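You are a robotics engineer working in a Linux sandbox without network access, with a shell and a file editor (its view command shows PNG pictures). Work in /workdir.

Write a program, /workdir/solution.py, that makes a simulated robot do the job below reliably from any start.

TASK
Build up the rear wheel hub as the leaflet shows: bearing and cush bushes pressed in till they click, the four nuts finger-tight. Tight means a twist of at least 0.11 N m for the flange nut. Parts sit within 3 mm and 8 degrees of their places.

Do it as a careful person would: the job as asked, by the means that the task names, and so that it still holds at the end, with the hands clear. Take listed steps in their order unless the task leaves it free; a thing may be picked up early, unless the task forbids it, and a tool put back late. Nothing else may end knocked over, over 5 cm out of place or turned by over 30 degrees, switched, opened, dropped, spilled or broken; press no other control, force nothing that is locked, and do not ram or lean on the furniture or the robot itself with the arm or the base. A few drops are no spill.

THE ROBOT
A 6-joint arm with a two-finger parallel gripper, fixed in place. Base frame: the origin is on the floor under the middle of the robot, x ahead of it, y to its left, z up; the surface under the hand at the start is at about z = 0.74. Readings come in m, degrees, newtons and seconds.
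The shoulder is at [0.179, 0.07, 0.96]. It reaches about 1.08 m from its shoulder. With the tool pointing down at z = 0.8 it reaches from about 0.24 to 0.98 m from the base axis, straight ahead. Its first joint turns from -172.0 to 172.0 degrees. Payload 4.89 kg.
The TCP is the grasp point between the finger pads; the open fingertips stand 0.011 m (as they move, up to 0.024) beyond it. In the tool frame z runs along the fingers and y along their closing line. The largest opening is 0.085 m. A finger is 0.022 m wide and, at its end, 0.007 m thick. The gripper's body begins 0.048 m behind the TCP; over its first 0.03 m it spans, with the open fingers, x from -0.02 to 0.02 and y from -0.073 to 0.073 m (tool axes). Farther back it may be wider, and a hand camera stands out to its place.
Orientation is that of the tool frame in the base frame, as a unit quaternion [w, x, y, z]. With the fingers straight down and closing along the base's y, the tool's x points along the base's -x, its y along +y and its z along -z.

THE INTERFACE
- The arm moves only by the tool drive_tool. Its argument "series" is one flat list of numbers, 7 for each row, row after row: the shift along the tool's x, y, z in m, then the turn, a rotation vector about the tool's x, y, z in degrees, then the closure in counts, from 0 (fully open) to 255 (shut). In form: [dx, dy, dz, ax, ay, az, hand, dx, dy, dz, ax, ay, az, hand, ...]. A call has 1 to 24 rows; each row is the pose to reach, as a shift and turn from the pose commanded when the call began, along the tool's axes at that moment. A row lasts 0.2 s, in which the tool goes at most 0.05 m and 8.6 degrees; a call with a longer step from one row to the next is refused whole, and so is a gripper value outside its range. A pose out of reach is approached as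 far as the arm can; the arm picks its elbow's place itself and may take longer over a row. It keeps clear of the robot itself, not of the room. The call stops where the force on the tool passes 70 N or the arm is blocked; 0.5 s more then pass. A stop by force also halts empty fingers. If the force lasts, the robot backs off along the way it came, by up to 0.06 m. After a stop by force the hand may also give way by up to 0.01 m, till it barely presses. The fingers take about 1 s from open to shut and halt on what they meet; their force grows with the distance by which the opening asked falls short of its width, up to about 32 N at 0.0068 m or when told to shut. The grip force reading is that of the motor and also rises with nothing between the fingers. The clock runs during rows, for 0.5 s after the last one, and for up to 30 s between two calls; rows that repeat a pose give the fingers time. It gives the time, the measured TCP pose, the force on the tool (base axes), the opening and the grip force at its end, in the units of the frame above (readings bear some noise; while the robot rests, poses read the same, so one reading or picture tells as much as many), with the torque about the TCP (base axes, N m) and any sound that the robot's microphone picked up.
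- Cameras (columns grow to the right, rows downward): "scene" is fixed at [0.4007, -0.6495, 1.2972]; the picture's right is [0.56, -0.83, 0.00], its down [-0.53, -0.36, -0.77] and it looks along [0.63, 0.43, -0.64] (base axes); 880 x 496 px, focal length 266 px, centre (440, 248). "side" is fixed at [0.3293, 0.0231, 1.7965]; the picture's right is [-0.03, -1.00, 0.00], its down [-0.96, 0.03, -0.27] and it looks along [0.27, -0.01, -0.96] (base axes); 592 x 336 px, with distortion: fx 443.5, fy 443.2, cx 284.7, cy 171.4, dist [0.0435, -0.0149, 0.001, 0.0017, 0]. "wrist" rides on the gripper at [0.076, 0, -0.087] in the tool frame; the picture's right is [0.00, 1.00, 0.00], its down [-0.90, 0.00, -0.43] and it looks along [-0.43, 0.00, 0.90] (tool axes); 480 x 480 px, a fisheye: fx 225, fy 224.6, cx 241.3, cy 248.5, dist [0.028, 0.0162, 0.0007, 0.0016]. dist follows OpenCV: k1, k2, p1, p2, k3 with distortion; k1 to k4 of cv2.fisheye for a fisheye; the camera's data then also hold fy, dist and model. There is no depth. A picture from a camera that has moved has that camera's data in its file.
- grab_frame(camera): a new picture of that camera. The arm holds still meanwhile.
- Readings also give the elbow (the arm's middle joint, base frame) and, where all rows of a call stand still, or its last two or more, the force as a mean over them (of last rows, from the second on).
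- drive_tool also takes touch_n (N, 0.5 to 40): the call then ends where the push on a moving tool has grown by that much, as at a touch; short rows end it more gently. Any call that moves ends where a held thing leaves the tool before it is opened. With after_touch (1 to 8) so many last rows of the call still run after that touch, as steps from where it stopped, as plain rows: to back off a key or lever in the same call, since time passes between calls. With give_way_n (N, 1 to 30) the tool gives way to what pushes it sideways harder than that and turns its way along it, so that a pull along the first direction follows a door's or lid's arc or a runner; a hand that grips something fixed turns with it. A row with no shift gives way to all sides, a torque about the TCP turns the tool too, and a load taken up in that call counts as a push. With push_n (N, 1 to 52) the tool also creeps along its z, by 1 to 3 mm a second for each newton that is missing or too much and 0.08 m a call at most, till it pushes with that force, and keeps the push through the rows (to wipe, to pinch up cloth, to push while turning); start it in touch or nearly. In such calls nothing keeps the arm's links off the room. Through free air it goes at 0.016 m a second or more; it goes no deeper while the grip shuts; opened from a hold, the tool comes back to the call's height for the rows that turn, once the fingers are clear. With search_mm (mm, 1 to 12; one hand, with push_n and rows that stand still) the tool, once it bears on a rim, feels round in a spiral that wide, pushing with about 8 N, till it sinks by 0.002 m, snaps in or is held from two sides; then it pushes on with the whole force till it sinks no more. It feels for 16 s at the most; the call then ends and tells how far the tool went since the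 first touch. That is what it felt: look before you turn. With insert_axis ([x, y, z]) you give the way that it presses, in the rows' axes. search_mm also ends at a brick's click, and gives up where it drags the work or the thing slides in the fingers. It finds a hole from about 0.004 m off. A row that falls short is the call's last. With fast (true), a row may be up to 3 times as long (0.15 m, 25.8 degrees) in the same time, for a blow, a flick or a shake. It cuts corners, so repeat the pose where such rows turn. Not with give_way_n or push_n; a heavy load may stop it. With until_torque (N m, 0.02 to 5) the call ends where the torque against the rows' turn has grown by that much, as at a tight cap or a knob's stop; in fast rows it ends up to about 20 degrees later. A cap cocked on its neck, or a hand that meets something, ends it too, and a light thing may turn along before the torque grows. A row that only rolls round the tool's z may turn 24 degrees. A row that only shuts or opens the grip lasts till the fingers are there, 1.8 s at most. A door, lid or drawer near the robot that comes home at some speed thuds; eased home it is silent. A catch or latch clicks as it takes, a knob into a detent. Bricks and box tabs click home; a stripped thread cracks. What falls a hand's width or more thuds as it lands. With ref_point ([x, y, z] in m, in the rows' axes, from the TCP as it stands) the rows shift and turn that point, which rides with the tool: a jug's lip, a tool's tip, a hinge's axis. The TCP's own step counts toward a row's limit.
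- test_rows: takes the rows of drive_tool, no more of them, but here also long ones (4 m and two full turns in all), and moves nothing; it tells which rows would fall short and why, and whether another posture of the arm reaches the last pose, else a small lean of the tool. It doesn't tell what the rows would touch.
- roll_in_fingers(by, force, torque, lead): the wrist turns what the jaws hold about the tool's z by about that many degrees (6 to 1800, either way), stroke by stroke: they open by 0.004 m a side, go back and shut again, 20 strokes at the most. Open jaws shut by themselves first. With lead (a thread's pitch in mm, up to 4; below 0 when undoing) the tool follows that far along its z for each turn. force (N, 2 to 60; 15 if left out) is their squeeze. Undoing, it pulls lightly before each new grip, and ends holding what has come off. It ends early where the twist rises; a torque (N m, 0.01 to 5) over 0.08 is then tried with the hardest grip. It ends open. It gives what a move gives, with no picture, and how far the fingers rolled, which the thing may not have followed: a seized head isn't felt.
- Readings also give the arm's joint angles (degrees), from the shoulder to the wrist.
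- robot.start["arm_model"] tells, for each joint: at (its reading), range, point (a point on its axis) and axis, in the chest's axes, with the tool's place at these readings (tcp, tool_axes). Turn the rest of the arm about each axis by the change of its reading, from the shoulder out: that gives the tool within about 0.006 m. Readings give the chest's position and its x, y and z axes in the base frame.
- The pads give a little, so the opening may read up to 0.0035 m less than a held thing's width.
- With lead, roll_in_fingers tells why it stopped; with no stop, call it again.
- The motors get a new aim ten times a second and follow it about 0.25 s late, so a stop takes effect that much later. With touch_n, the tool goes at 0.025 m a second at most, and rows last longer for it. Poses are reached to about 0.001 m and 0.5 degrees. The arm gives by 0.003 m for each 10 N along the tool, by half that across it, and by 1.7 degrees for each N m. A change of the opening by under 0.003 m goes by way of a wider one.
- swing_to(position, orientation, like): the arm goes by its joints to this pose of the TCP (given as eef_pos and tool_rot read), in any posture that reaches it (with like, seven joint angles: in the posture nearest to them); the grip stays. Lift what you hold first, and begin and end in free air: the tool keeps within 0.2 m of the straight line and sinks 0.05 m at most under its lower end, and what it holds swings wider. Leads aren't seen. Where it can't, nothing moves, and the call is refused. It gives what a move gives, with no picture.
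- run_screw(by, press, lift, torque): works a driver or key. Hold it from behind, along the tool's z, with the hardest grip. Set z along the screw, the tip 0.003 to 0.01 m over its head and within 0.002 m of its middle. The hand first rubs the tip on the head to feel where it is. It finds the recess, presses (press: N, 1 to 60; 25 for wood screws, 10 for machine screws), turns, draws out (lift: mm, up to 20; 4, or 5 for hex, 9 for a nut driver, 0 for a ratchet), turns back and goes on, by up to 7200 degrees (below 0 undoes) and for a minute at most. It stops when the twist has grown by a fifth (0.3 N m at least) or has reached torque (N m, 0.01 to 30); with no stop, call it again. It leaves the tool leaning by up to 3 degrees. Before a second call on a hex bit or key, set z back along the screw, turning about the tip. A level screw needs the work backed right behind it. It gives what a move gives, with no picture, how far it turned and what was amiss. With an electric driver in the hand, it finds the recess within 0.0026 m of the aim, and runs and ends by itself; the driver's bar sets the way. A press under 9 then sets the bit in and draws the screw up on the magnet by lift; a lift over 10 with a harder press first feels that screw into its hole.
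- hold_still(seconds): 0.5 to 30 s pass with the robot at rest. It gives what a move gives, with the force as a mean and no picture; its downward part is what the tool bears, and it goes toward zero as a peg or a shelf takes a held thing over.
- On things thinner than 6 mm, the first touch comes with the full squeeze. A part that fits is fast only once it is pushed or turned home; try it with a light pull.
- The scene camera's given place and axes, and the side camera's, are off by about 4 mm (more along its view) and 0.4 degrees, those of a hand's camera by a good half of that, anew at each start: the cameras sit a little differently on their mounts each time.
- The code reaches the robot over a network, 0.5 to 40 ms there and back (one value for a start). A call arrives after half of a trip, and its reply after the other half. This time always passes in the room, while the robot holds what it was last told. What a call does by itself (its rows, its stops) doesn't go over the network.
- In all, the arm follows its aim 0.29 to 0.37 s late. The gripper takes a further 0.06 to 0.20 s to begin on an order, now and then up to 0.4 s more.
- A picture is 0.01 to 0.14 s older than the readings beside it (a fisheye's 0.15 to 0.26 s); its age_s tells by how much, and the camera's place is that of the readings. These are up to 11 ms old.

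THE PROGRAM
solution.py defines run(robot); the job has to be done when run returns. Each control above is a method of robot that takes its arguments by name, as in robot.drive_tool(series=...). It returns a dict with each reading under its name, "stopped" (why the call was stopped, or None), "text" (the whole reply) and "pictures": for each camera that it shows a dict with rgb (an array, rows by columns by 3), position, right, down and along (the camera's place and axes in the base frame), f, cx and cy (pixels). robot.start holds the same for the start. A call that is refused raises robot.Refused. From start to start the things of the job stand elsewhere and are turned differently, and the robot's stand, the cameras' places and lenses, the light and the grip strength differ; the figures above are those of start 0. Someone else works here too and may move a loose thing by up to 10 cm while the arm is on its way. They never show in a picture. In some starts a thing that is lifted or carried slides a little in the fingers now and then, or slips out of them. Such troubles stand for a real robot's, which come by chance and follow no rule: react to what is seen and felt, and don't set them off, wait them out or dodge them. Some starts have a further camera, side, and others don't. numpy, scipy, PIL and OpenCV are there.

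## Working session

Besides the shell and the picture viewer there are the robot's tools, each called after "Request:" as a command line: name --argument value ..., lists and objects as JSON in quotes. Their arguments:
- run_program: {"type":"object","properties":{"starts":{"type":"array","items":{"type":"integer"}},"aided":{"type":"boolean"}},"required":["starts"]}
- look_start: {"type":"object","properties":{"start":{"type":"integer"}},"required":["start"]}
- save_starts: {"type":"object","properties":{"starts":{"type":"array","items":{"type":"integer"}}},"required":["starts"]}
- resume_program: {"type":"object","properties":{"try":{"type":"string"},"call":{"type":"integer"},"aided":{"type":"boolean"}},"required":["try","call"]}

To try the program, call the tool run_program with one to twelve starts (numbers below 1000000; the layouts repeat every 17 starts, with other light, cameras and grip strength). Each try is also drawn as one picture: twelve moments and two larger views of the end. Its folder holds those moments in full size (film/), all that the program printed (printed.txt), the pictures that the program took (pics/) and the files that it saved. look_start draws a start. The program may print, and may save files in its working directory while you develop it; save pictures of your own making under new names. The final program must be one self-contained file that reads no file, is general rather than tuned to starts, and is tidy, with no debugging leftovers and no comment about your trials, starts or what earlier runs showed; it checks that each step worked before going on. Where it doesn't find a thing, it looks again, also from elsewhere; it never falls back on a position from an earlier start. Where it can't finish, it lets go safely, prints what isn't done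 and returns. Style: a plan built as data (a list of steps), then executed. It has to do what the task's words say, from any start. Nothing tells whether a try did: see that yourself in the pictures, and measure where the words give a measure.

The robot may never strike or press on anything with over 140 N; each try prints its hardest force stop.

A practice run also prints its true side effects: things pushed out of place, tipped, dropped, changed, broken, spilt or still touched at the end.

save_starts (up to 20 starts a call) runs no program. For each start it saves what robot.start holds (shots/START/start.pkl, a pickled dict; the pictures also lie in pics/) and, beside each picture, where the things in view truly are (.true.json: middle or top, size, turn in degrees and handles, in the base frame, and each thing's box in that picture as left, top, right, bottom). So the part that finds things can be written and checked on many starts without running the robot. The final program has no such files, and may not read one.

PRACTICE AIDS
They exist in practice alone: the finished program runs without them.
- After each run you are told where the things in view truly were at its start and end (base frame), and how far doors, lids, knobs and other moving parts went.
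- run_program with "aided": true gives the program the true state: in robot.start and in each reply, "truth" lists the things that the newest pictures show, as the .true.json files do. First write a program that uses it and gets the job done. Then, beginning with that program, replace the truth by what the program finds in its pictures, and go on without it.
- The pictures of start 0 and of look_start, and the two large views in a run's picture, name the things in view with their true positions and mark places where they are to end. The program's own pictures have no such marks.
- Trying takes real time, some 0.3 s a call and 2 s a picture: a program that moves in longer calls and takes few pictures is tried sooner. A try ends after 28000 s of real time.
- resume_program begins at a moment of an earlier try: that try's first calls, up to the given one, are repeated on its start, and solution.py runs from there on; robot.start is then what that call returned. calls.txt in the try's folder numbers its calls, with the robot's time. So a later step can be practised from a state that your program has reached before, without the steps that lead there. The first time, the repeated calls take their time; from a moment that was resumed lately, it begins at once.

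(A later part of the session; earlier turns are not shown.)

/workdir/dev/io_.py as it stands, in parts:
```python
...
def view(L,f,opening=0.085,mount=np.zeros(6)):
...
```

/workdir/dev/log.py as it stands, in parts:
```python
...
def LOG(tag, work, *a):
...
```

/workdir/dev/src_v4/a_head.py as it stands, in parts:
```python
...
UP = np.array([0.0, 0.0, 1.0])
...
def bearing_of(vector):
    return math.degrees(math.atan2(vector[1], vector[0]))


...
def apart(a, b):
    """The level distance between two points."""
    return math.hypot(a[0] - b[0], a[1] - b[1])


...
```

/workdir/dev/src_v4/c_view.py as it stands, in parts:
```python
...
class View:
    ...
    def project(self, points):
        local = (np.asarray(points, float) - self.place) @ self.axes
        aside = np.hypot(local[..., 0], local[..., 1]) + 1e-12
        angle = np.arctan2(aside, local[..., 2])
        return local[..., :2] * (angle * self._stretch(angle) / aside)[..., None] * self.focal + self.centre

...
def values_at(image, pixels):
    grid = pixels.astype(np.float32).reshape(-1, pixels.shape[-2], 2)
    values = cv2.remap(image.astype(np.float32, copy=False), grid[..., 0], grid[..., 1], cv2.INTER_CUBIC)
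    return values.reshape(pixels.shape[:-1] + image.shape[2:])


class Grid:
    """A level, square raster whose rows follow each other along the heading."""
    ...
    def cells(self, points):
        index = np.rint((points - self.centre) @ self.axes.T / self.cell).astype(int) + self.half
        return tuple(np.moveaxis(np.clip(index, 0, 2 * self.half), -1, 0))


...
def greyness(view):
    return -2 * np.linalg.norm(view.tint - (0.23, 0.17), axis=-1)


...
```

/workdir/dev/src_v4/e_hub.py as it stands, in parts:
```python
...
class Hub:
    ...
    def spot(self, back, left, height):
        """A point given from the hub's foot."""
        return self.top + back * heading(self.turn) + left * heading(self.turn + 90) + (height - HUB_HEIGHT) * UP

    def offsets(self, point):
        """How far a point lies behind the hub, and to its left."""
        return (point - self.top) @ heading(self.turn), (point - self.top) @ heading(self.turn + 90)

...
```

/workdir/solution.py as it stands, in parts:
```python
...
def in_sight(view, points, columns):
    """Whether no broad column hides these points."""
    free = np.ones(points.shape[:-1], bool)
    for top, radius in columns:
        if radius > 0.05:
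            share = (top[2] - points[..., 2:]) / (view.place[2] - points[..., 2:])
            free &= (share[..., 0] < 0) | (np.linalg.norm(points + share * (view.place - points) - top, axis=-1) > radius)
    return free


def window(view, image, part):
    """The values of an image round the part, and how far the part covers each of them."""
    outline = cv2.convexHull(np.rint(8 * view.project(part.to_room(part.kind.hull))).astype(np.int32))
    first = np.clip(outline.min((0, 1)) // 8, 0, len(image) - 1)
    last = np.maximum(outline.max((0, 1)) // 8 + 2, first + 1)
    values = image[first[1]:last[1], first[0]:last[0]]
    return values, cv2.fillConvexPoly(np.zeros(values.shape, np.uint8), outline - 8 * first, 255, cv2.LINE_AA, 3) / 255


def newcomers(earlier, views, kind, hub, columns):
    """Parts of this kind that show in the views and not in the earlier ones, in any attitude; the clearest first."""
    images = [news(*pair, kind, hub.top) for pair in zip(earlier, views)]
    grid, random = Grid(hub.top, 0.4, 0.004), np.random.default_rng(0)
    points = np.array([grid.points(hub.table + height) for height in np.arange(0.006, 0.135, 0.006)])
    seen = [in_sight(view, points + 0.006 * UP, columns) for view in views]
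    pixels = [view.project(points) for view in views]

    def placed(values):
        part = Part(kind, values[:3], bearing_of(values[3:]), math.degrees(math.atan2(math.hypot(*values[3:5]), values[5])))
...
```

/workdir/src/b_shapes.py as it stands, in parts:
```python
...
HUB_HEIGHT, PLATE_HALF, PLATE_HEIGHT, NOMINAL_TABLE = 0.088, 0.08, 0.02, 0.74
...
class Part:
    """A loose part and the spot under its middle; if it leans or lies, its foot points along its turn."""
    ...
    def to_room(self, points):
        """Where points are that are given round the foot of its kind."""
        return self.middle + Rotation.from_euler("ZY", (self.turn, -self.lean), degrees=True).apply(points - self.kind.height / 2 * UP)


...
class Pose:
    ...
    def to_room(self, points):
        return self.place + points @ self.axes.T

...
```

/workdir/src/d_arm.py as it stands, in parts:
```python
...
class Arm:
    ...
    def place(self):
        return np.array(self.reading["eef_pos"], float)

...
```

```bash
cd /workdir; cat src/g_job.py
```

```text
# ---------------------------------------------------------------- fetching parts

TRAVEL_HEIGHT, AISLE, FINGER_PLAY, DRAG_LENGTH = 0.19, 0.1, 0.014, 0.07
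SURVEY_POSES = ((0.06, 0, 0, 10), (0.06, 0.3, 0, 10), (-0.11, 0.3, 0, 5), (-0.11, 0, 0, 5), (-0.11, -0.3, 0, 5), (0.06, -0.3, 0, 10),
                (0.1, -0.08, -90, 0))  # behind the hub, to its left, yaw, tilt
GRASPS = (((0,), (0,)), ((0,), (0.006, -0.006)), ((8, -8, 15, -15, 22, -22), (0,)), ((30, -30, 38, -38, 45, -45), (0,)),
          ((-50, -55, -60), (0,)))  # tilts, and offsets along the tool's x, from the best to the worst


@dataclass
class Held:
    """A part in the fingers: its middle in the tool frame, its turn less the tool's yaw, and the tilt that holds it upright."""
    kind: Kind
    middle: np.ndarray
    turn: float
    tilt: float

    def pose_for(self, foot, yaw, tilt=0):
        pose = Pose(foot + self.kind.height / 2 * UP, yaw, tilt)
        return pose.shifted(-pose.axes @ self.middle)

    def part_at(self, pose):
        """The part as it is with the hand upright at this pose."""
        return Part(self.kind, pose.to_room(self.middle) - self.kind.height / 2 * UP, pose.yaw + self.turn)


def upright_tilt(part, grasp):
    """The tilt at which the hand holds a part upright once it has taken it; only a nut's two ends differ."""
    foot_ahead = abs(wrap(grasp.yaw - part.turn)) < 90 if part.kind is NUT else grasp.tilt >= 0
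    return wrap(grasp.tilt - (part.lean if foot_ahead else -part.lean))


def cheapest(options, cost):
    """The option that costs least, or None if none is possible."""
    least, best = min(((cost(option), option) for option in options), key=lambda pair: pair[0])
    return best if least < math.inf else None


class Workplace:
    """The arm at the bench: it knows the hub, what lies about, what it holds and which tries have failed where."""

    def __init__(self, robot):
        self.arm = Arm(robot)
        self.hub = self.bench = self.held = None
        self.tiers = [(0.069, 0.08), (0.056, HUB_HEIGHT + 0.002)]
        self.surveys, self.in_doubt, self.failures, self.catches = 0, True, [], 0

    def travel(self, goal):
        """Goes to a pose over everything on the bench, keeping in front of the leaflets on the way."""
        def above(pose):
            return pose.shifted(max(0, self.hub.table + TRAVEL_HEIGHT - pose.place[2]) * UP)

        def in_aisle(pose):
            return pose.shifted(-max(0, self.hub.offsets(pose.place)[0] - AISLE) * heading(self.hub.turn))

        start, end = above(self.arm.pose), above(goal)
        self.arm.move(start, in_aisle(start), in_aisle(end), end, goal)

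    def survey(self):
        """Maps the bench, from other places each time."""
        self.arm.set_opening(0.085)
        aside = (0, 0.06, -0.06)[self.surveys % 3]
        views = []
        for back, left, yaw, tilt in SURVEY_POSES:
            self.travel(Pose(self.hub.spot(back, left + aside, 0.28), self.hub.turn + yaw, tilt))
            views.append(self.arm.look())
        self.bench = Bench(self.hub, views, self.bench)
        self.surveys, self.in_doubt = self.surveys + 1, False
        LOG("survey", self)

    def failed_yaws(self, part):
        return [yaw for spot, yaw in self.failures if apart(spot, part.spot) < 0.02]

    def fail_at(self, part, why):
        self.failures.append((part.spot, self.arm.pose.yaw))
        raise Trouble(why)

    def choose(self, kind):
        """The likeliest part of this kind; the farther along the bench a thing lies, the likelier it is of another kit."""
        def doubt(part):
            if part.kind is not kind and (part.known or kind.square or part.kind.square or part.kind.colour != kind.colour):
                return math.inf
            mistaken = 0 if part.kind is kind or kind.colour == "brass" else 0.4 if kind is TUBE else 0.12
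            aside = abs(self.hub.offsets(part.spot)[1])
            return aside + 0.3 * (aside > 0.42) + mistaken + 0.1 * len(self.failed_yaws(part)) - part.known

        if self.in_doubt:
            self.survey()
        part = cheapest(self.bench.parts, doubt) if self.bench.parts else None
        if part is None:
            raise Trouble(f"no {kind.name} is to be seen")
        return part

    def hover_over(self, pose, kind):
        return self.arm.within_reach(pose.backed_off(0.05 + 0.75 * min(kind.radius, 0.054)))

    def approach_cost(self, space, part, opening, pose):
        """How awkward it is to look at a part and then to bring the hand to this pose at it."""
        if not self.arm.reaches(pose):
            return math.inf
        hover = self.hover_over(pose, part.kind)
        return (space.crowding([self.arm.cloud(each, opening) for each in (pose, pose.backed_off(0.025), hover)])
                + space.poor_sight(part, hover)
                + math.hypot(pose.tilt, pose.cant) / 15 + abs(pose.yaw - self.hub.turn) / 600
                + min(abs(pose.yaw - self.arm.pose.yaw), 20) / 100
                + sum(3 * max(0, 1 - abs(pose.yaw - yaw) / 50) for yaw in self.failed_yaws(part)))

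    def plan_grasp(self, part, righting=False):
        """The most upright grasp at which the hand is clear of everything else, or None.

        With righting, a grasp comes first from which a fallen part can be turned up by a quarter.
        """
        kind, space, lying = part.kind, Space(self.bench, self.tiers, part), part.lean == LYING
        line = part.to_room((kind.height - kind.depth) * UP) if lying else part.spot + (kind.height - kind.depth) * UP
        line[2] = max(line[2], self.hub.table + 0.001 + 0.008 * lying)
        yaws = part.turn + np.arange(-540, 541, 180 if lying else 90) if lying or kind.square else bearing_of(line) + np.arange(-180, 181, 8)

        def grasp(yaw, tilt, offset):
            pose = Pose(line, yaw, tilt)
            offset -= 0 if lying else 0.011 * math.sin(math.radians(tilt))
            return pose.shifted(pose.axes @ [offset, kind.aside, -fingertip(kind.width)])

        def grasps(tilts, offsets=(0,)):
            return [grasp(yaw, tilt, offset) for yaw in yaws for tilt in tilts for offset in offsets]

        choices = [grasps(*choice) for choice in GRASPS]
        if righting and part.lean:
            choices.insert(0, [pose for pose in grasps((42, -48)) if abs(upright_tilt(part, pose)) < part.lean])
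        cost = partial(self.approach_cost, space, part, kind.width + FINGER_PLAY)
        return next(filter(None, (cheapest(poses, cost) for poses in choices)), None)

    def plan_drag(self, part):
        """Where the shut fingers, leaning any way, can bear on a part's top, and the shift that takes it into the open."""
        space = Space(self.bench, self.tiers, part)
        top, facing = part.spot + part.height * UP, bearing_of(part.spot)

        def bearing_on_top(yaw, way, lean):
            pose = Pose.leaning(top, facing + yaw, facing + way, lean)
            points = pose.to_room(hand_cloud(0))
            return pose.shifted(top - points[points[:, 2] < points[:, 2].min() + 0.0005].mean(0))

        def shift_cost(shift):
            way = np.linspace(0.1, 1, 7)[:, None] * shift
            poses, room = [pose.shifted(by) for by in way], space.room[space.grid.cells(part.spot + way)]
            if room.min() < part.spread + 0.003 or not all(map(self.arm.reaches, poses)):
                return math.inf
            return 0.01 * space.crowding([self.arm.cloud(each, 0) for each in poses]) + 0.4 * shift @ heading(facing) - min(room[-1], 0.06)

        pose = cheapest([bearing_on_top(yaw, way, lean) for yaw in range(-135, 136, 15) for way in range(-30, 31, 10)
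                         for lean in (15, 22, 30, 38, 44, 50, 55)], partial(self.approach_cost, space, part, 0))
        shift = cheapest(DRAG_LENGTH * ring(24), shift_cost) if pose else None
        if shift is None:
            self.fail_at(part, f"the hand cannot get at the {part.kind.name}")
        return pose, shift

    def hover(self, pose, kind, opening):
        self.arm.set_opening(opening)
        goal, now = self.hover_over(pose, kind), self.arm.pose
        if np.linalg.norm(goal.place - now.place) > 0.03 or np.linalg.norm(goal.angles - now.angles) > 15:
            self.travel(goal)

    def inspect(self, part):
        """Looks at a part from close by and corrects the map."""
        grasp = self.plan_grasp(part)
        self.hover(grasp or self.plan_drag(part)[0], part.kind, part.kind.width + FINGER_PLAY if grasp else 0)
        view = self.arm.look()
        for solid in self.hub.solids(self.tiers):
            view.disregard(solid, 3)
        found, support = examine(view, part, self.hub.table)
        LOG("inspect", self, part, found, support)
        if support < (0.5 if part.kind.square else 0.6):
            self.fail_at(part, f"the {part.kind.name} is not where it was seen")
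        lean = UPSIDE_DOWN if part.lean == UPSIDE_DOWN and found.lean == UPRIGHT else found.lean
        part.kind, part.spot, part.turn, part.lean, part.known = found.kind, found.spot, found.turn, lean, True

    def drag(self, part):
        """Slides a part that cannot be grasped where it is."""
        arm = self.arm
        pose, shift = self.plan_drag(part)
        self.hover(pose, part.kind, 0)
        arm.move(pose.shifted(0.006 * UP))
        arm.settle(pose.shifted(0.006 * UP))
        if arm.feel(-0.014 * UP, 4):
            LOG("drag", self, pose, shift, arm.place - pose.place)
            arm.drive([(*(shift @ arm.axes) * row / 12, 0, 0, 0) for row in range(1, 13)])
            LOG("dragged", self, arm.reading["contact_force"])
            part.spot = part.spot + shift
        arm.move(arm.pose.shifted(0.02 * UP))

    def take(self, part, grasp):
        arm, kind = self.arm, part.kind
        self.hover(grasp, kind, kind.width + FINGER_PLAY)
        approach = grasp.backed_off(kind.depth + 0.008)
        arm.move(approach)
        arm.settle(approach)
        if arm.feel(grasp.place - approach.place, 4, 0.003) and np.linalg.norm(arm.place - grasp.place) > 0.002:
            arm.move(self.hover_over(grasp, kind))
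            self.fail_at(part, f"the fingers met something at the {kind.name}")
        arm.grip(0)
        missed = not -0.0035 < arm.opening - kind.width < 0.004
        by_flange = kind is NUT and part.lean == UPRIGHT and arm.opening > 0.0167
        if missed or by_flange:
            arm.grip(kind.width + FINGER_PLAY)
            arm.move(self.hover_over(grasp, kind))
            if missed:
                self.fail_at(part, f"the fingers missed the {kind.name}")
            part.lean = UPSIDE_DOWN
            return
        middle = (part.middle - arm.place) @ arm.axes * [1, 0, 1] - [0, kind.aside, 0]
        held = self.held = Held(kind, middle, part.turn - arm.pose.yaw, upright_tilt(part, grasp))
        self.bench.parts.remove(part)
        if not held.tilt:
            offset = offset_in_fingers(arm.look(), held.part_at(arm.pose))
            held.middle[0] += offset if abs(offset) < 0.003 else 0
            LOG("bore", self, offset)
        LOG("took", self, grasp)
        arm.move(arm.pose.shifted(0.03 * UP))
        self.check_hold()

    def check_hold(self):
        kind = self.held.kind
        if self.arm.opening < kind.width - 0.005:
            self.held = None
            raise Trouble(f"the {kind.name} has slipped out of the fingers")

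    def check_slide(self):
        self.check_hold()
        held = self.held
        slide = offset_in_fingers(self.arm.look(), held.part_at(self.arm.pose))
        LOG("slide", self, slide)
        if abs(slide) > 0.0014:
            raise Trouble(f"the {held.kind.name} has slid in the fingers")

    def let_go(self):
        """Opens the fingers a little and draws them back."""
        width, self.held = self.held.kind.width, None
        self.arm.grip(width + 0.01)
        self.arm.move(self.arm.pose.backed_off(0.035))

    def put_down(self):
        """Sets what is held on a free place of the table, as nearly upright as the hand can tilt."""
        arm, held, space = self.arm, self.held, Space(self.bench, self.tiers, None)
        lean = next(lean for lean in (UPRIGHT, LYING, -LYING, UPSIDE_DOWN) if -61 < wrap(held.tilt + lean) < 46)
        spot, tilt, back = space.free_spot(), wrap(held.tilt + lean), 180 * (lean < 0)

        def cost(pose):
            if not arm.reaches(pose):
                return math.inf
            crowding = space.crowding([arm.cloud(each, held.kind.width + 0.01) for each in (pose, pose.backed_off(0.035))])
            return min(crowding, 9) + abs(wrap(pose.yaw + back - bearing_of(spot))) / 200

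        pose = cheapest([held.pose_for(spot + 0.008 * UP, bearing_of(spot) + yaw, tilt) for yaw in range(-165, 166, 15)], cost)
        self.travel(pose.shifted(0.012 * UP))
        self.check_hold()
        arm.feel(-0.046 * UP, 2)
        self.check_hold()
        self.let_go()
        self.bench.parts.append(Part(held.kind, spot, pose.yaw + back + held.turn * held.kind.square, abs(lean), True))

    def fetch(self, kind):
        """Ends with a part of this kind held upright; one that cannot be had so is first set up at a better place."""
        for _ in range(12):
            part = self.choose(kind)
            expected = part.spot
            self.inspect(part)
            if part.kind is not kind or apart(part.spot, expected) > 0.012:
                continue
            grasp = self.plan_grasp(part, righting=True)
            if grasp is None:
                self.drag(part)
                continue
            self.take(part, grasp)
            if self.held and not self.held.tilt and abs(self.held.middle[0]) < 0.004:
                return
            if self.held:
                self.put_down()
        raise Trouble(f"no {kind.name} could be taken")

    def recover(self):
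        """Frees the hand after a trouble. Unless a part was simply put down again, the map is then in doubt."""
        self.in_doubt = True
        try:
            if self.held:
                self.arm.move(self.arm.pose.shifted(0.03 * UP))
                self.check_hold()
                self.put_down()
                self.in_doubt = False
        except Trouble as trouble:
            print(trouble)
            if self.held:
                self.recover()
```

```bash
cd /workdir; cat src/h_steps.py; cat dev/log.py; cat dev/build.sh; cat dev/x3.py
```

```text
# ---------------------------------------------------------------- fitting parts

TRIES, RUN_DOWN, FINGER_TIGHT = 8, 2130, 0.19


@dataclass(frozen=True)
class Fitting:
    """A part and its place: so far from the hub's axis, that way from the hub's turn; heights count from the hub's top."""
    name: str
    kind: Kind
    finish: Callable
    mouth: float      # where the part's foot meets what it goes into
    entered: float    # where the foot is safely in
    lowest: float     # how far the hand brings the foot down
    seated: float     # the part's top when it is home
    spread: float = 0.0
    way: float = 0.0
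    tier: tuple = ()  # (radius, height) of what the hand must keep clear of afterwards

    def point(self, hub, height):
        return hub.top + self.spread * heading(hub.turn + self.way) + height * UP

    def carry_out(self, work):
        work.fetch(self.kind)
        insert(work, self)
        self.finish(work, self)
        work.tiers += [self.tier] * bool(self.tier)


@dataclass(frozen=True)
class Check:
    """A step that makes sure of earlier work."""
    name: str
    carry_out: Callable


def insert(work, step):
    """Brings the part that is held over its place and lowers it in; if it meets the rim, it is tried a little aside."""
    arm, hub, held = work.arm, work.hub, work.held
    yaw = hub.turn - wrap(held.turn, 90) * held.kind.square
    force, pace = (2, 0.0005) if held.kind is NUT else (5, 0.0015)

    def foot_height():
        return (held.part_at(arm.pose).spot - hub.top)[2]

    work.travel(held.pose_for(step.point(hub, step.mouth + 0.012), yaw))
    for aside in (0, 0.0008, -0.0008):
        work.check_slide()
        LOG("inhand", work, step)
        arm.settle(held.pose_for(step.point(hub, step.mouth + 0.003) + aside * heading(yaw), yaw))
        for share in (1, 1, 1.6):
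            arm.feel((step.lowest - foot_height()) * UP, share * force, pace)
            LOG("lowered", work, step, foot_height())
            work.check_hold()
            if foot_height() < step.entered:
                return
        arm.move(held.pose_for(step.point(hub, step.mouth + 0.012), yaw), step=0.005)
    raise Trouble("it does not go in")


def press(work, point, force, yaw=None):
    """Presses with shut fingers on something whose top should be at this point; returns how much higher it is."""
    arm = work.arm
    pose = Pose(point + fingertip(0) * UP, arm.pose.yaw if yaw is None else yaw)
    arm.set_opening(0)
    arm.move(Pose(at_height(pose.place, max(arm.place[2], pose.place[2] + 0.02)), pose.yaw))
    arm.grip(0)
    arm.feel(pose.place - arm.place - 0.012 * UP, force, 0.002)
    excess = arm.place[2] - pose.place[2]
    arm.move(pose.shifted(0.035 * UP))
    LOG("top", work, force, excess)
    return excess


def press_home(work, point, forces, clicked=lambda: True):
    """Lets the part go and presses it, harder each time, till its top is at this point."""
    work.let_go()
    for force in forces:
        excess = press(work, point, force)
        if excess < -0.0015:
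            raise Trouble("it is not at its place")
        if excess < 0.0012 and clicked():
            return
    raise Stuck("it does not go home")


def drop_in(work, step):
    press_home(work, step.point(work.hub, step.seated), (4, 12, 25))


def lay_on(work, step):
    """For a part with an open middle, which is felt on its face, on either side."""
    side = 0.033 * heading(work.arm.pose.yaw + 90)
    press_home(work, step.point(work.hub, step.seated) + side, (4, 12, 25))
    if abs(press(work, step.point(work.hub, step.seated) - side, 4)) > 0.0015:
        raise Stuck("it does not lie flat")


def press_in(work, step):
    arm = work.arm
    enough = min(arm.clicks, work.catches) + 1
    press_home(work, step.point(work.hub, step.seated), (12, 25, 38), lambda: arm.clicks >= enough)
    work.catches += 1


def roll(arm, by, pace=23.9, **options):
    """Rolls the hand, by at most the pace in each row; returns how far it got."""
    before, angles = arm.wrist, np.linspace(0, by, int(abs(by) / pace) + 2)[1:]
    arm.drive([(0, 0, 0, 0, 0, angle) for angle in angles], **options)
    return arm.wrist - before


def regrip(arm, top, opening):
    """Lets go of the nut whose top is at this point, rolls back, and takes it by its flats with the hand's axis on its own."""
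    to_flats = 30 * (arm.opening > 0.0138)
    arm.grip(0.024)
    roll(arm, -to_flats - 60 * ((arm.wrist - to_flats + 165) // 60))
    aim = goal = Pose(top + (fingertip(NUT.width) - NUT.depth) * UP, arm.pose.yaw)
    for _ in range(3):
        arm.settle(aim)
        LOG("centre", None, np.round(1000 * (arm.place - goal.place), 1))
        if np.abs(goal.place - arm.place)[:2].max() < 0.00055:
            break
        aim = aim.shifted(0.7 * (goal.place - arm.place))
    arm.grip(opening)
    if arm.opening < 0.012:
        raise Trouble("it has come off its stud")


def run_down(arm, home):
    """Spins the nut most of the way down, in a light grip that yields; tells whether it ran freely so far."""
    left = RUN_DOWN
    for _ in range(10):
        regrip(arm, home + THREAD_PITCH * (left + 50) / 360 * UP, 0.0115)
        left -= roll(arm, min(left, 160 - arm.wrist), 13.6, give_way_n=1, until_torque=0.3)
        LOG("spun", None, left, arm.reading["contact_force"], arm.reading["torque"], arm.opening)
        if left < 60 or arm.twist > FINGER_TIGHT:
            break
    return left < 60


def tighten(arm, home):
    """Turns the nut on in small steps till the twist is enough; tells whether it is."""
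    for count in range(40):
        if not count or arm.wrist > 155:
            regrip(arm, home, 0)
            arm.drive([np.zeros(6)] * 4, give_way_n=1)
        by = roll(arm, min(np.clip((FINGER_TIGHT + 0.01 - arm.twist) / 0.011, 3, 15), 160 - arm.wrist), until_torque=0.3)
        LOG("twist", None, by, arm.reading["contact_force"], arm.twist, arm.opening, "STOP" * (arm.twist >= FINGER_TIGHT))
        if arm.twist >= FINGER_TIGHT:
            return True
    return False


def screw_on(work, step):
    arm, home = work.arm, step.point(work.hub, step.seated)
    work.held = None
    ran_freely, tight = run_down(arm, home), tighten(arm, home)
    arm.grip(0.024)
    arm.move(arm.pose.backed_off(0.035))
    if not tight:
        raise Stuck("it does not get tight")
    if not ran_freely and press(work, home, 2) > 0.001:
        raise Stuck("it has jammed on its stud")


def reseat_bushes(work):
    """Work on the carrier can unlatch a bush: presses over each till all have clicked and none lets go any more."""
    arm, hub = work.arm, work.hub
    for force in (10, 10, 15, 22, 30):
        if arm.clicks >= work.catches and not arm.popped:
            return
        arm.popped = False
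        for way in (180, 270, 0, 90):
            point, yaw = hub.top + 0.033 * heading(hub.turn + way) + 0.016 * UP, hub.turn + 90 * (way % 180 == 0)
            arm.set_opening(0)
            arm.move(Pose(at_height(arm.place, point[2] + 0.06), arm.pose.yaw), Pose(point + 0.06 * UP, yaw))
            press(work, point, force, yaw)
    if arm.clicks < work.catches:
        print("Not sure: a cush bush was heard to let go, and not to click again.")


PLAN = [
    Fitting("distance tube", TUBE, drop_in, -0.012, -0.02, -0.029, -0.012),
    Fitting("bearing", BEARING, press_in, 0, -0.0035, -0.005, 0),
    *[Fitting(f"cush bush {count + 1}", BUSH, press_in, 0, -0.006, -0.0105, 0.002, POCKET_RING, 90 * count) for count in range(4)],
    Fitting("sprocket carrier", CARRIER, drop_in, 0.002, -0.014, -0.02, 0.022, tier=(0.056, 0.116)),
    Fitting("sprocket", SPROCKET, lay_on, 0.0255, 0.024, 0.017, 0.016, tier=(0.075, 0.106)),
    *[Fitting(f"flange nut {count + 1}", NUT, screw_on, 0.0255, 0.0245, 0.02, 0.028, STUD_RING, way, (0.056, 0.118))
      for count, way in enumerate((45, 225, 135, 315))],
    Check("bushes home under the nuts", reseat_bushes),
    Fitting("axle collar", COLLAR, drop_in, 0.0215, 0.016, 0.011, 0.034),
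    Check("bushes home at the end", reseat_bushes),
]


def persist(work, step):
    for _ in range(TRIES):
        try:
            return step.carry_out(work)
        except Trouble as trouble:
            print(f"{step.name}: {trouble}")
            LOG("trouble", work)
            work.recover()
    raise Stuck("too many tries have failed")


def run(robot):
    work = Workplace(robot)
    LOG("begin", work)
    left = list(PLAN)
    try:
        work.hub = measure_hub(work.arm, find_hub(work.arm))
        while left:
            persist(work, left[0])
            left.pop(0)
    except (Trouble, Stuck) as trouble:
        print(f"Stopped at {left[0].name}: {trouble}. Not done: {', '.join(step.name for step in left)}.")
    if work.hub:
        work.travel(Pose(work.hub.spot(-0.1, 0, 0.25), work.hub.turn))
    LOG("end", work)


# ---- development log
import pickle
np.set_printoptions(precision=4, suppress=True, linewidth=200)
_NAMES = {'distance tube': TUBE, 'wheel bearing': BEARING, 'cush bush': BUSH, 'flange nut': NUT, 'axle collar': COLLAR, 'sprocket carrier': CARRIER, 'bright drive sprocket': SPROCKET}
_S = dict(log=None, shots=[], truth=[], n=0)
_print = print
def _w(*a):
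    if _S['log'] is None: _S['log'] = open('log.txt', 'w')
    _print(*[round(float(x), 4 if abs(x) < 0.1 else 2) if isinstance(x, (float, np.floating)) else x for x in a], file=_S['log'], flush=True)
def print(*a):
    _w('PRINT', *a); _print(*a)
def _mm(v): return (np.asarray(v) * 1000).round(1).tolist()
_call = Arm.call
def _logged(self, control, **k):
    r = _call(self, control, **k)
    _S['n'] += 1
    if self.reading.get('heard'): _w('      heard', self.reading['heard'], 'at', self.reading['clock'])
    if r and 'left the tool' in r and _S.get('work'): _drop(_S['work'])
    if r and 'as much as was ask' not in r: _w('      stop:', r[:90], 'at', self.reading['clock'], _mm(self.place))
    return r
Arm.call = _logged
def _look(self):
    r = self.robot.grab_frame(camera='wrist')
    _S['n'] += 1
    _S['truth'] = r.get('truth', [])
    _S['pic'] = r['pictures']['wrist']
    return View(r['pictures']['wrist'], self.pose, self.opening, self.mount)
Arm.look = _look
def _true(p, kind=None):
    T = [t for t in _S['truth'] if t['name'] in _NAMES and (kind is None or _NAMES[t['name']] is kind)]
    return min(T, key=lambda t: math.dist(t['centre'], p), default=None)
def _keep(tag, work, **k):
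    a = work.arm
    _S['shots'].append(dict(tag=tag, pic=_S['pic'], place=a.place, axes=a.axes, yaw=a.pose.yaw, tilt=a.pose.tilt, cant=a.pose.cant, opening=a.opening, mount=a.mount, top=work.hub.top, turn=work.hub.turn, truth=_S['truth'], clock=a.reading['clock'], **k))
    with open('shots.pkl', 'ab') as f: pickle.dump(_S['shots'].pop(), f)
def _drop(work):
    _w('      DROP', work.held and work.held.kind.name, 'offsets', _mm(work.hub.offsets(work.arm.place)), 'height', _mm(work.arm.place[2] - work.hub.table))
def LOG(tag, work, *a):
    if work is None: return _w('      ', tag, *a)
    _S['work'] = work
    arm = work.arm; t = '%5.0f #%d %s' % (arm.reading['clock'], _S['n'], tag)
    if tag == 'survey':
        _w(t, 'hub', work.hub.top, work.hub.turn, ' '.join(p.kind.name[-4:] + '_' * (p.lean == 90) for p in work.bench.parts))
    elif tag == 'inspect':
        part, found, support = a
        T = _true((found or part).spot)
        _keep(tag, work, kind=part.kind.name, foot=part.spot, lean=part.lean, pturn=part.turn)
        _w(t, part.kind.name, '->', found and found.kind.name, support, 'yaw/tilt', round(arm.pose.yaw), round(arm.pose.tilt), round(arm.pose.cant), 'at', (found or part).spot[:2], 'turn', found and found.turn, found and found.lean,
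           *(['| true', T['name'], _mm((found or part).spot[:2] - T['centre'][:2]), T['yaw'], T['tilt']] if T else []))
    elif tag == 'took':
        _w(t, work.held.kind.name, 'opening', arm.opening, 'foot', _mm(work.held.middle), work.held.tilt, 'off', _mm(arm.place - a[0].place), 'yaw/tilt', a[0].yaw, a[0].tilt)
    elif tag == 'inhand':
        h = work.held
        foot = h.part_at(arm.pose).spot
        _keep(tag, work, kind=h.kind.name, foot=foot, pturn=arm.pose.yaw + h.turn, hfoot=h.middle)
        T = _true(foot, h.kind)
        _w(t, 'opening', arm.opening, *(['true-thought', _mm((np.array(T['centre']) - foot - (T['size'][2] / 2 if T['tilt'] < 45 else 0) * UP) @ arm.axes), 'turn', wrap(T['yaw'] - arm.pose.yaw - h.turn, 90) * h.kind.square, 'tilt', T['tilt']] if T else []))
    elif tag == 'lowered':
        h = work.held
        _w(t, a[0].name, 'reached', a[1] * 1000, 'off', _mm(h.part_at(arm.pose).spot - a[0].point(work.hub, a[1]))[:2], 'F', arm.reading['contact_force'])
    elif tag in ('bore', 'slide'):
        h = work.held; T = _true(h.part_at(arm.pose).middle, h.kind)
        _keep(tag, work, kind=h.kind.name, middle=h.middle.copy(), value=a[0])
        _w(t, a[0], *(['true', _mm((np.array(T['centre']) - h.part_at(arm.pose).middle) @ arm.axes), 'tilt', T['tilt']] if T else []))
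    elif tag == 'top':
        _w(t, a[0], 'N excess', a[1] * 1000, 'clicks', arm.clicks)
    elif tag == 'stroke':
        r = arm.reading
        _w(t, round(a[1]), _mm(arm.place - a[0].point(work.hub, 0)), 'lean', _mm(arm.axes[:2, 2]), 'F', r['contact_force'], 'T', r['torque'], 'op', r['opening'], 'STOP' if a[2] else '')
    elif tag in ('trouble', 'end') and work.hub:
        arm.look(); _keep(tag, work)
        _w(t, 'clicks', arm.clicks, [(x['name'][-4:], x['centre'], x['tilt']) for x in _S['truth'] if x['name'] in _NAMES and (x['tilt'] > 2 or tag == 'end' and apart(x['centre'], work.hub.top) > 0.06)])
    else:
        _w(t, *a)
#!/bin/bash
cd /workdir
if [ "$1" = final ]; then cat src/[a-z]_*.py | grep -v '^ *LOG(' > solution.py; else cat src/[a-z]_*.py dev/log.py $1 > solution.py; fi
python3 -c "import solution" && wc -l solution.py

LOOK = ((0.09, 0.06, -65), (-0.03, 0.05, -20), (-0.03, -0.05, 20), (0.09, -0.06, 65))
def lookout(work, tag, **k):
    work.arm.set_opening(0.085)
    for i, (b, l, y) in enumerate(LOOK):
        work.travel(Pose(work.hub.spot(b, l, 0.2), work.hub.turn + y)); work.arm.look(); _keep(tag, work, i=i, **k)
def force_drop(work, step, rng, low, span=0.1):
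    arm, held, hub = work.arm, work.held, work.hub
    top = max(h for r, h in work.tiers)
    goal = held.pose_for(step.point(hub, top - HUB_HEIGHT + 0.018), hub.turn)
    if not low: goal = Pose(at_height(goal.place, hub.table + 0.19), goal.yaw)
    start = Pose(at_height(arm.place, goal.place[2]), arm.pose.yaw)
    arm.move(start); start = start.shifted(-max(0, hub.offsets(start.place)[0] - AISLE) * heading(hub.turn))
    start = Pose(start.place, goal.yaw); arm.move(start)
    way = goal.place - start.place; L = np.linalg.norm(way); d = rng.uniform(0, min(span, L - 0.02))
    n = int((L - d) / 0.04) + 1
    pts = [start.place + way / L * min(L, (L - d) * i / n) for i in range(1, n + 2)]
    robot_rows = [float(x) for i, p in enumerate(pts) for x in (*arm.step_to(Pose(p, goal.yaw)), 255 if i < n - 1 else 255 * (1 - (held.kind.width + 0.02) / 0.085))]
    arm.call('drive_tool', series=robot_rows); arm.grip(held.kind.width + 0.02)
    at = start.place + way / L * (L - d)
    work.held = None; arm.call('hold_still', seconds=1.5)
    arm.move(arm.pose.shifted(0.04 * UP))
    return at
def run(robot):
    work = Workplace(robot); LOG('begin', work)
    seed = int(abs(robot.start['eef_pos'][0] * 1e4 + robot.start['pictures']['wrist']['rgb'].sum())) % 100000
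    rng = np.random.default_rng(seed)
    work.hub = measure_hub(work.arm, find_hub(work.arm))
    assembled = MODE(robot)
    for step in PLAN[:8] * assembled: persist(work, step)
    lookout(work, 'look', n=0)
    for n, step in enumerate(PLAN[8:12] + PLAN[13:14] if assembled else PLAN[:6] + PLAN[8:9] + PLAN[6:8]):
        try:
            before = {(t['name'], tuple(t['centre'])) for t in _S['truth']}
            work.fetch(step.kind); low = rng.random() < 0.6
            at = force_drop(work, step, rng, low, 0.1 if assembled or step.kind is not NUT else 0.3)
        except Trouble as t:
            _w('trouble', t); work.recover(); at = work.arm.place; low = None
        lookout(work, 'look', n=n + 1, kind=step.kind.name, at=at, low=low)
        T = min([t for t in _S['truth'] if _NAMES.get(t['name']) is step.kind and (t['name'], tuple(t['centre'])) not in before], key=lambda t: apart(t['centre'], at), default=None)
        _w('RESULT', step.kind.name, 'low', low, 'at', _mm(work.hub.offsets(at)), '->', T and (_mm(work.hub.offsets(np.array(T['centre']))), round((T['centre'][2] - work.hub.table) * 1000), T['tilt']))
        if T and T['centre'][2] < 0.77: work.in_doubt = False
def MODE(robot):
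    return int(robot.start['pictures']['wrist']['rgb'].sum()) % 2
```

```bash
cd /workdir; cat dev/t26.py dev/drops.py dev/shots.py dev/sum.py dev/ed.py; ls; ls runs 2>/dev/null | tail -20
```

```text
from drops import *
import time
L.LOG=lambda *a:None
C=[c for c in cases(sys.argv[3] if len(sys.argv)>3 else '042*')]
C=[c for c in C if (c['off'][2]>13)==(sys.argv[1]=='up')]
a,b=map(int,sys.argv[2].split(':'))
ims=[]
for k,c in list(enumerate(C))[a:b]:
    hub=c['hub']; A=[sview(L,s) for s in c['A']]; B=[sview(L,s) for s in c['B']]
    cols=[(hub.spot(0,0,0.06),0.069),(hub.top,0.056)]+[(hub.spot(0,0,0.104),0.073)]*c['assembled']
    t=time.time(); g=L.newcomers(A,B,c['kind'],hub,cols); R=[next(g),next(g)]
    print(k,c['run'][-2:],c['kind'].name[-8:],c['off'],c['tilt'],*['| err %s lean %d sup %s'%(((p.middle-c['true'])*1000).round(),p.lean,np.round(s,2)) for p,s in R],round(time.time()-t,1))
    p=R[0][0]; h=85 if c['kind'].square else 32
    for x,y in zip(A,B): ims.append(crop(y,c['true'],h,60/h,'%d'%k,[p.to_room(p.kind.hull)]))
    for x,y in zip(A,B):
        e=L.news(x,y,c['kind'],hub.top); y.image=np.stack([(-e).clip(0),e.clip(0),e.clip(0)],-1)*255; ims.append(crop(y,c['true'],h,60/h,'',[p.to_room(p.kind.hull)]))
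sheet(ims,8)
import sys; sys.path[:0]=['/workdir/dev','/workdir']
from shots import *
import solution as L, re, ast
def cases(pattern='042*'):
    out=[]
    for d in sorted(glob.glob('/workdir/runs/'+pattern)):
        S=shots(d.split('/')[-1],'look'); res=[l for l in open(d+'/log.txt') if l.startswith('RESULT')]
        for n,l in enumerate(res):
            if 'low None' in l or l.strip().endswith('None'): continue
            A=[s for s in S if s['n']==n]; B=[s for s in S if s['n']==n+1]
            (b,lf),z,t=ast.literal_eval(l.split('-> ')[1])
            hub=L.Hub(B[0]['top'],B[0]['turn'])
            kind=[k for k in (*L.SMALL_KINDS,L.CARRIER,L.SPROCKET) if k.name==B[0]['kind']][0]
            out.append(dict(run=d.split('/')[-1],n=n,A=A,B=B,hub=hub,kind=kind,true=hub.spot(b/1000,lf/1000,z/1000),tilt=t,at=B[0]['at'],off=(b,lf,z),assembled=len(res)==5))
    return out
import pickle, glob, cv2, numpy as np, math
def shots(pattern, tag=None):
    out=[]
    for f in sorted(glob.glob(f'/workdir/runs/{pattern}/shots.pkl')):
        with open(f,'rb') as h:
            while True:
                try: s=pickle.load(h)
                except EOFError: break
                s['run']=f.split('/')[-2]
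                if tag is None or s['tag']==tag: out.append(s)
    return out
def sview(L,s): return L.View(s['pic'],L.Pose(s['place'],s['yaw'],s['tilt'],s.get('cant',0)),s['opening'],s['mount'])
def crop(v,p,half=50,zoom=3,text='',draw=()):
    c=v.project(p); M=np.array([[zoom,0,zoom*(half-c[0])],[0,zoom,zoom*(half-c[1])]],float)
    im=cv2.warpAffine(v.image.clip(0,255).astype(np.uint8),M,(int(2*half*zoom),)*2,flags=cv2.INTER_CUBIC)
    for pts in draw:
        q=(v.project(pts)-c+half)*zoom
        cv2.polylines(im,[cv2.convexHull((q*8).astype(np.int32))],True,(255,0,255),1,cv2.LINE_AA,3)
    cv2.putText(im,text,(3,12),0,0.4,(255,255,0),1)
    return im
def sheet(ims,cols,f='/workdir/v/a.png'):
    ims=list(ims)
    while len(ims)%cols: ims.append(ims[0]*0)
    cv2.imwrite(f,np.vstack([np.hstack(ims[i:i+cols]) for i in range(0,len(ims),cols)])[:,:,::-1])
import glob,sys,re
for d in sorted(glob.glob('/workdir/runs/%s*'%sys.argv[1]),key=lambda d:int(d.split('start')[1])):
    try: L=open(d+'/log.txt').read().splitlines()
    except OSError: print(d,'no log'); continue
    n=int(d.split('start')[1]); tw=[l.split()[-3] for l in L if l.rstrip().endswith('STOP')]
    print('==',n,'layout',n%17,'pops',sum(l.count('pop') for l in L if 'heard' in l),'twists',*tw,'|',L[-1][:150])
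    for i,l in enumerate(L):
        if re.search(r'PRINT|DROP|drag|stop:|thud|crack| trouble .*\(',l): print('    ',i+1,l[:210])
def sub(p,a,b):
    p='/workdir/src/'+p if '/' not in p else p
    s=open(p).read(); assert s.count(a)==1,(p,a[:60],s.count(a)); open(p,'w').write(s.replace(a,b))
def cut(p,a,b,new):
    p='/workdir/src/'+p if '/' not in p else p
    s=open(p).read(); i=s.index(a); j=s.index(b,i) if b else len(s); open(p,'w').write(s[:i]+new+s[j:])
dev
pics
runs
shots
show_start.py
solution.py
src
start0
v
037_start107
037_start108
037_start109
037_start110
037_start77
038_start108
039_start107
040_start107
041_start107
042_start17
042_start18
042_start19
042_start21
042_start22
042_start23
042_start24
042_start25
043_start17
044_start17
045_start34
```

```bash
cd /workdir; cp -r src dev/src_v5; cat > src/f_stray.py <<'EOF'


# ---------------------------------------------------------------- parts that have fallen


def news(before, view, kind, anchor):
    """How far each pixel speaks for (up to 1) or against a part of this kind that has come since the earlier view from there."""
    old, new = (np.log(cv2.GaussianBlur(each.image, (0, 0), 0.7) + 15) for each in (before, view))
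    old = ndimage.shift(old, (*(view.project(anchor) - before.project(anchor))[::-1], 0), order=1) + np.median(new - old, (0, 1))
    change = np.clip((np.maximum(new - cv2.dilate(old, None), cv2.erode(old, None) - new).max(-1) - 0.05) / 0.25, 0, 1)
    warm = view.tint @ [1, -1]
    neutral = np.maximum((greyness(view) + 0.55) / 0.25, (0.3 - view.shade) / 0.1)
    likely = {"brass": (warm - 0.35) / 0.4, "blue": np.maximum(neutral, (-warm - 0.1) / 0.2)}.get(kind.colour, neutral).clip(0, 1)
    return ((likely * (0.35 + 1.15 * change) - 0.5) * view.clear * before.clear).astype(np.float32)


def in_sight(view, points, columns):
    """Whether no broad column hides these points."""
    free = np.ones(points.shape[:-1], bool)
    for top, radius in columns:
        if radius > 0.05:
            share = (top[2] - points[..., 2:]) / (view.place[2] - points[..., 2:])
            free &= (share[..., 0] < 0) | (np.linalg.norm(points + share * (view.place - points) - top, axis=-1) > radius)
    return free


def window(view, image, part):
    """The values of an image round the part, and how far the part covers each of them."""
    outline = cv2.convexHull(np.rint(8 * view.project(part.to_room(part.kind.hull))).astype(np.int32))
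    first = np.clip(outline.min((0, 1)) // 8, 0, len(image) - 1)
    last = np.maximum(outline.max((0, 1)) // 8 + 2, first + 1)
    values = image[first[1]:last[1], first[0]:last[0]]
    return values, cv2.fillConvexPoly(np.zeros(values.shape, np.uint8), outline - 8 * first, 255, cv2.LINE_AA, 3) / 255


def newcomers(earlier, views, kind, hub, columns):
    """Parts of this kind that show in the views and not in the earlier ones, in any attitude; the clearest first."""
    images = [news(*pair, kind, hub.top) for pair in zip(earlier, views)]
    grid, random = Grid(hub.top, 0.4, 0.004, hub.turn), np.random.default_rng(0)
    level = grid.points(hub.table)
    lowest = hub.table + PLATE_HEIGHT * (np.abs(hub.offsets(level)).max(0) < PLATE_HALF - 0.003) - 0.003
    highest = np.max([np.where(np.linalg.norm((level - top)[..., :2], axis=-1) < radius + 0.3 * kind.radius, top[2], hub.table + PLATE_HEIGHT)
                      for top, radius in columns], 0) + 0.003
    points = np.array([level + height * UP for height in np.arange(0.006, 0.135, 0.006)])
    possible = (points[..., 2] > lowest + 0.006) & (points[..., 2] < highest + max(kind.radius, kind.height / 2))
    seen = [possible & in_sight(view, points + 0.006 * UP, columns) for view in views]
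    pixels = [view.project(points) for view in views]

    def placed(values):
        part = Part(kind, values[:3], bearing_of(values[3:]), math.degrees(math.atan2(math.hypot(*values[3:5]), values[5])))
        return replace(part, spot=part.spot - part.height / 2 * UP)

    def windows(part):
        return [window(view, image, part) for view, image in zip(views, images) if in_sight(view, part.middle + 0.006 * UP, columns)]

    def merit(values):
        part, cell = placed(values), grid.cells(values[:3])
        if not lowest[cell] < part.spot[2] < highest[cell] or apart(values, middle) > 0.006 + kind.radius:
            return -math.inf
        return sum(np.sum(image * cover) for image, cover in windows(part))

    for _ in range(3):
        rough = sum(values_at(cv2.GaussianBlur(image.clip(-0.1), (0, 0), 400 * kind.radius), where) * free
                    for image, where, free in zip(images, pixels, seen))
        middle = points[np.unravel_index(rough.argmax(), rough.shape)]
        tries = np.hstack([random.normal(middle, 0.003 + 0.15 * kind.radius, (200, 3)), random.normal(size=(200, 3))])
        for spread in np.geomspace(0.6, 0.04, 14):
            tries[:, 3:] /= np.linalg.norm(tries[:, 3:], axis=1, keepdims=True)
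            best = np.array(sorted(tries, key=merit)[-8:])
            tries = np.vstack([best, random.normal(np.repeat(best, 8, 0), spread * np.repeat([0.003 + 0.2 * kind.radius, 0.7], 3))])
        part = placed(best[-1])
        support = sorted(np.sum(image * cover) / (np.sum(cover) + 1) for image, cover in windows(part))
        LOG("newcomer", None, kind.name, np.round(hub.offsets(part.middle), 3), part.middle[2] - hub.table, part.lean, np.round(support, 2))
        yield part, support
        for image, cover in windows(part):
            image[:] = np.minimum(image, 0)
EOF
dev/build.sh; cd dev; (python3 t26.py down 0:40 > /tmp/down.txt; cp ../v/a.png ../v/down.png) & sleep 20; python3 t26.py up 0:20; wait; cat /tmp/down.txt
```

```text
1496 solution.py
0 17 ange nut (46.8, -16.9, 112) 97 | err [-2.  0. -0.] lean 129 sup [0.1  0.21 0.46 0.49] | err [ 334. -156.  -88.] lean 96 sup [0.   0.   0.   0.03] 9.8
1 17 ange nut (-0.3, 24.0, 114) 34 | err [-1. -0. -1.] lean 101 sup [0.57 0.61 0.71 0.72] | err [ 161.  275. -106.] lean 113 sup [-0.23  0.    0.    0.23] 9.0
2 17 ange nut (45.7, 44.1, 110) 0 | err [-0.  0. -2.] lean 89 sup [0.   0.43 0.53 0.66] | err [ 96. -54. -97.] lean 81 sup [-0.04  0.06] 9.2
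3 18 ange nut (-30.4, 16.5, 110) 0 | err [-1.  0. -0.] lean 87 sup [0.48 0.52 0.6  0.7 ] | err [ 180.   61. -103.] lean 102 sup [-0.18 -0.11 -0.05  0.  ] 9.8
4 18 e collar (0.2, -39.2, 114) 0 | err [-0. -1.  1.] lean 2 sup [0.02 0.29 0.56 0.74] | err [-71. 366. -83.] lean 40 sup [0. 0. 0. 0.] 9.4
5 19 ange nut (68.8, 67.9, 26) 0 | err [-1. -1.  1.] lean 27 sup [0.77] | err [-14. 154. -19.] lean 105 sup [-0.1  -0.01 -0.    0.04] 7.3
6 19 ange nut (1.9, 0.9, 112) 65 | err [-0.  1. -1.] lean 136 sup [0.51 0.54 0.77 0.8 ] | err [-329.  191.  -95.] lean 67 sup [0. 0. 0. 0.] 9.3
7 19 ange nut (-75.2, 177.8, 14) 97 | err [-0. -1. -2.] lean 43 sup [0.42 0.68 0.69 0.76] | err [  14. -310.   -4.] lean 103 sup [-0.16 -0.1  -0.02] 8.5
8 21  carrier (-74.3, -100.9, 31) 22 | err [ 1. -2.  5.] lean 156 sup [0.55 0.77 0.83 0.88] | err [ 55. 439.  30.] lean 149 sup [0. 0. 0. 0.] 6.9
9 21 sprocket (-11.4, 106.3, 52) 38 | err [-3. -2.  1.] lean 144 sup [0.17 0.24 0.28 0.48] | err [-111.  362.   23.] lean 116 sup [0. 0. 0. 0.] 7.4
10 22 ange nut (-3.0, 33.1, 110) 0 | err [ 0.  0. -1.] lean 42 sup [0.3  0.52 0.61 0.65] | err [-122.  -85. -103.] lean 89 sup [-0.26 -0.14] 7.6
11 22 ange nut (1.9, 52.2, 105) 103 | err [-3.  0. -0.] lean 114 sup [-0.    0.03  0.37  0.68] | err [-287. -373.  -72.] lean 35 sup [0.  0.  0.  0.1] 8.2
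12 23 bearing (-20.4, -33.6, 94) 0 | err [ 0.  2. -2.] lean 169 sup [0.63 0.79 0.83 0.83] | err [-52. 398. -72.] lean 58 sup [0. 0. 0. 0.] 7.8
13 23 ush bush (-3.5, 0.4, 87) 133 | err [ 2. -3. -3.] lean 122 sup [0.42 0.48 0.5  0.52] | err [-2.  5. -8.] lean 86 sup [] 5.8
14 23 ush bush (9.3, -42.1, 99) 78 | err [ 3. -3. -4.] lean 64 sup [0.36 0.71 0.75 0.75] | err [-3. -2.  1.] lean 55 sup [-0.    0.01  0.01  0.02] 6.5
15 23 ange nut (61.6, 15.9, 66) 0 | err [ 1. -0. -1.] lean 102 sup [0.62 0.74] | err [235. 224. -59.] lean 88 sup [-0.01  0.    0.    0.08] 5.6
16 23  carrier (123.9, -187.7, 21) 0 | err [-0. -0.  6.] lean 176 sup [0.13 0.31 0.49 0.54] | err [ 45. 195.  61.] lean 72 sup [0.17 0.18 0.23 0.28] 6.3
17 25 nce tube (-3.9, 8.3, 92) 122 | err [-0.  3. -2.] lean 83 sup [0.54 0.58 0.76 0.8 ] | err [-6.  2. -1.] lean 65 sup [-0.05 -0.03  0.18  0.22] 6.5
18 25 bearing (-0.4, -64.5, 79) 90 | err [ -3.  13. -23.] lean 76 sup [0.45 0.6 ] | err [-0. -3.  0.] lean 88 sup [0.02 0.04 0.11 0.27] 5.7
19 25 sprocket (-2.6, 124.3, 39) 25 | err [-10.  -6.  -3.] lean 171 sup [0.08 0.18 0.28 0.35] | err [-88. -49.  36.] lean 162 sup [] 5.2
0 17 ange nut (-150.3, 6.9, 6) 0 | err [ 0.  0. -1.] lean 11 sup [0.3  0.47 0.5  0.68] | err [312. 291.   2.] lean 122 sup [-0.13  0.    0.    0.02] 5.3
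1 17 e collar (103.8, -13.8, 10) 180 | err [0. 0. 3.] lean 174 sup [0.9  0.92] | err [-414.  195.   15.] lean 82 sup [0. 0. 0. 0.] 4.8
2 18 ange nut (51.2, 170.9, 8) 101 | err [1. 1. 0.] lean 93 sup [0.   0.   0.26 0.45] | err [ -44. -488.   16.] lean 92 sup [0.   0.   0.   0.17] 6.8
3 18 ange nut (30.1, 139.8, 6) 0 | err [-0. -0.  0.] lean 89 sup [0.34 0.53] | err [30. 10.  1.] lean 78 sup [-0.14 -0.    0.    0.19] 7.4
4 18 ange nut (47.8, 127.8, 6) 0 | err [-0.  0.  0.] lean 89 sup [0.38 0.46] | err [-5. 22.  4.] lean 94 sup [-0.24 -0.05] 7.3
5 19 ange nut (-117.2, 110.8, 6) 0 | err [-0.  0.  0.] lean 5 sup [0.46 0.47 0.7 ] | err [175. 163.   2.] lean 107 sup [-0.03 -0.03  0.    0.37] 8.9
6 21 nce tube (-51.7, -106.6, 9) 90 | err [1. 1. 0.] lean 85 sup [0.58 0.77 0.81] | err [0. 1. 0.] lean 97 sup [-0.06 -0.01 -0.  ] 6.7
7 21 bearing (-7.2, -114.3, 6) 0 | err [-0. -1.  5.] lean 157 sup [0.67 0.69 0.73] | err [  3. -24.  11.] lean 106 sup [-0.    0.    0.21  0.24] 7.8
8 21 ush bush (158.3, -49.3, 11) 90 | err [ 2. -3. -0.] lean 101 sup [0.66 0.67 0.76 0.84] | err [368. 156.   4.] lean 130 sup [-0.    0.    0.    0.07] 7.8
9 21 ange nut (-300.6, 70.2, 8) 97 | err [58. 87. 14.] lean 114 sup [0. 0. 0. 0.] | err [64. 75. 22.] lean 92 sup [0. 0. 0. 0.] 8.2
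10 22 ange nut (-178.8, -103.8, 6) 0 | err [ 2. -0.  2.] lean 123 sup [0.11 0.2  0.46 0.48] | err [102. 275.  24.] lean 128 sup [0. 0. 0. 0.] 8.2
11 22 ange nut (-176.7, -62.0, 8) 103 | err [-1.  0. -1.] lean 105 sup [0.28 0.28 0.4  0.44] | err [ 74. 245.  22.] lean 128 sup [0. 0. 0. 0.] 8.5
12 22 e collar (8.8, -200.2, 10) 90 | err [0. 0. 1.] lean 79 sup [0.   0.61 0.67 0.68] | err [315. 532.  19.] lean 61 sup [0. 0. 0. 0.] 8.7
13 23 ush bush (-31.7, -286.7, 11) 90 | err [1. 2. 2.] lean 66 sup [0.   0.01 0.71 0.82] | err [122. -61.   2.] lean 42 sup [-0.13 -0.06  0.    0.19] 7.7
14 23 ush bush (-50.8, -112.1, 12) 180 | err [0. 1. 1.] lean 39 sup [0.56 0.61 0.76] | err [500. -51.   6.] lean 135 sup [0.   0.   0.   0.11] 7.1
15 24 nce tube (-106.6, -10.0, 9) 90 | err [-2.  2.  2.] lean 79 sup [0.18 0.19 0.34 0.42] | err [ 479. -240.   13.] lean 76 sup [0.   0.   0.   0.15] 7.1
16 24 ush bush (-296.9, 199.8, 11) 90 | err [-2. -6.  6.] lean 18 sup [0.   0.   0.   0.44] | err [ 402. -373.   12.] lean 42 sup [-0.  0.  0.  0.] 8.2
17 24 ush bush (-19.5, -222.4, 11) 90 | err [ 1. -2. -1.] lean 82 sup [0.   0.6  0.74 0.88] | err [ 332. -201.    2.] lean 152 sup [-0.    0.    0.    0.02] 6.5
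18 24 ush bush (-73.1, -184.1, 12) 180 | err [ 1. -1. -1.] lean 1 sup [0.61 0.66 0.79 0.81] | err [ 348. -284.   11.] lean 57 sup [0.   0.   0.   0.06] 6.6
19 24 ush bush (-51.9, -172.8, 11) 90 | err [ 0. -0. -1.] lean 88 sup [0.43 0.63 0.76 0.8 ] | err [ -87. -256.   23.] lean 8 sup [0.   0.   0.   0.07] 5.9
20 24 ange nut (72.0, 128.0, 6) 0 | err [-121. -205.    7.] lean 9 sup [0.81 0.87 0.91 0.92] | err [-0. -0.  1.] lean 82 sup [0.   0.42 0.53 0.63] 5.9
21 25 ush bush (-233.7, -245.6, 11) 90 | err [15.  2.  9.] lean 46 sup [0.   0.   0.46 0.72] | err [ 701. -144.   20.] lean 49 sup [0.   0.   0.   0.31] 6.6
22 25 ush bush (-59.1, -93.6, 11) 90 | err [0. 0. 1.] lean 90 sup [0.5  0.74 0.78] | err [ 463. -162.    1.] lean 87 sup [0.   0.   0.   0.17] 5.7
23 25 ush bush (-59.8, -91.4, 11) 90 | err [-31.  52.  -1.] lean 86 sup [0.79 0.84 0.86 0.86] | err [ 472. -128.   19.] lean 127 sup [0.   0.   0.   0.44] 6.0
24 25 ush bush (7.4, -117.6, 12) 0 | err [-0. -0. -1.] lean 3 sup [0.   0.45 0.8  0.82] | err [461. -71.   9.] lean 88 sup [0.   0.   0.   0.54] 5.6
25 25 ange nut (92.9, 67.0, 6) 0 | err [-1.  1.  2.] lean 64 sup [-0.13  0.41  0.63] | err [  23. -404.    5.] lean 97 sup [0.   0.   0.   0.23] 5.2
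```

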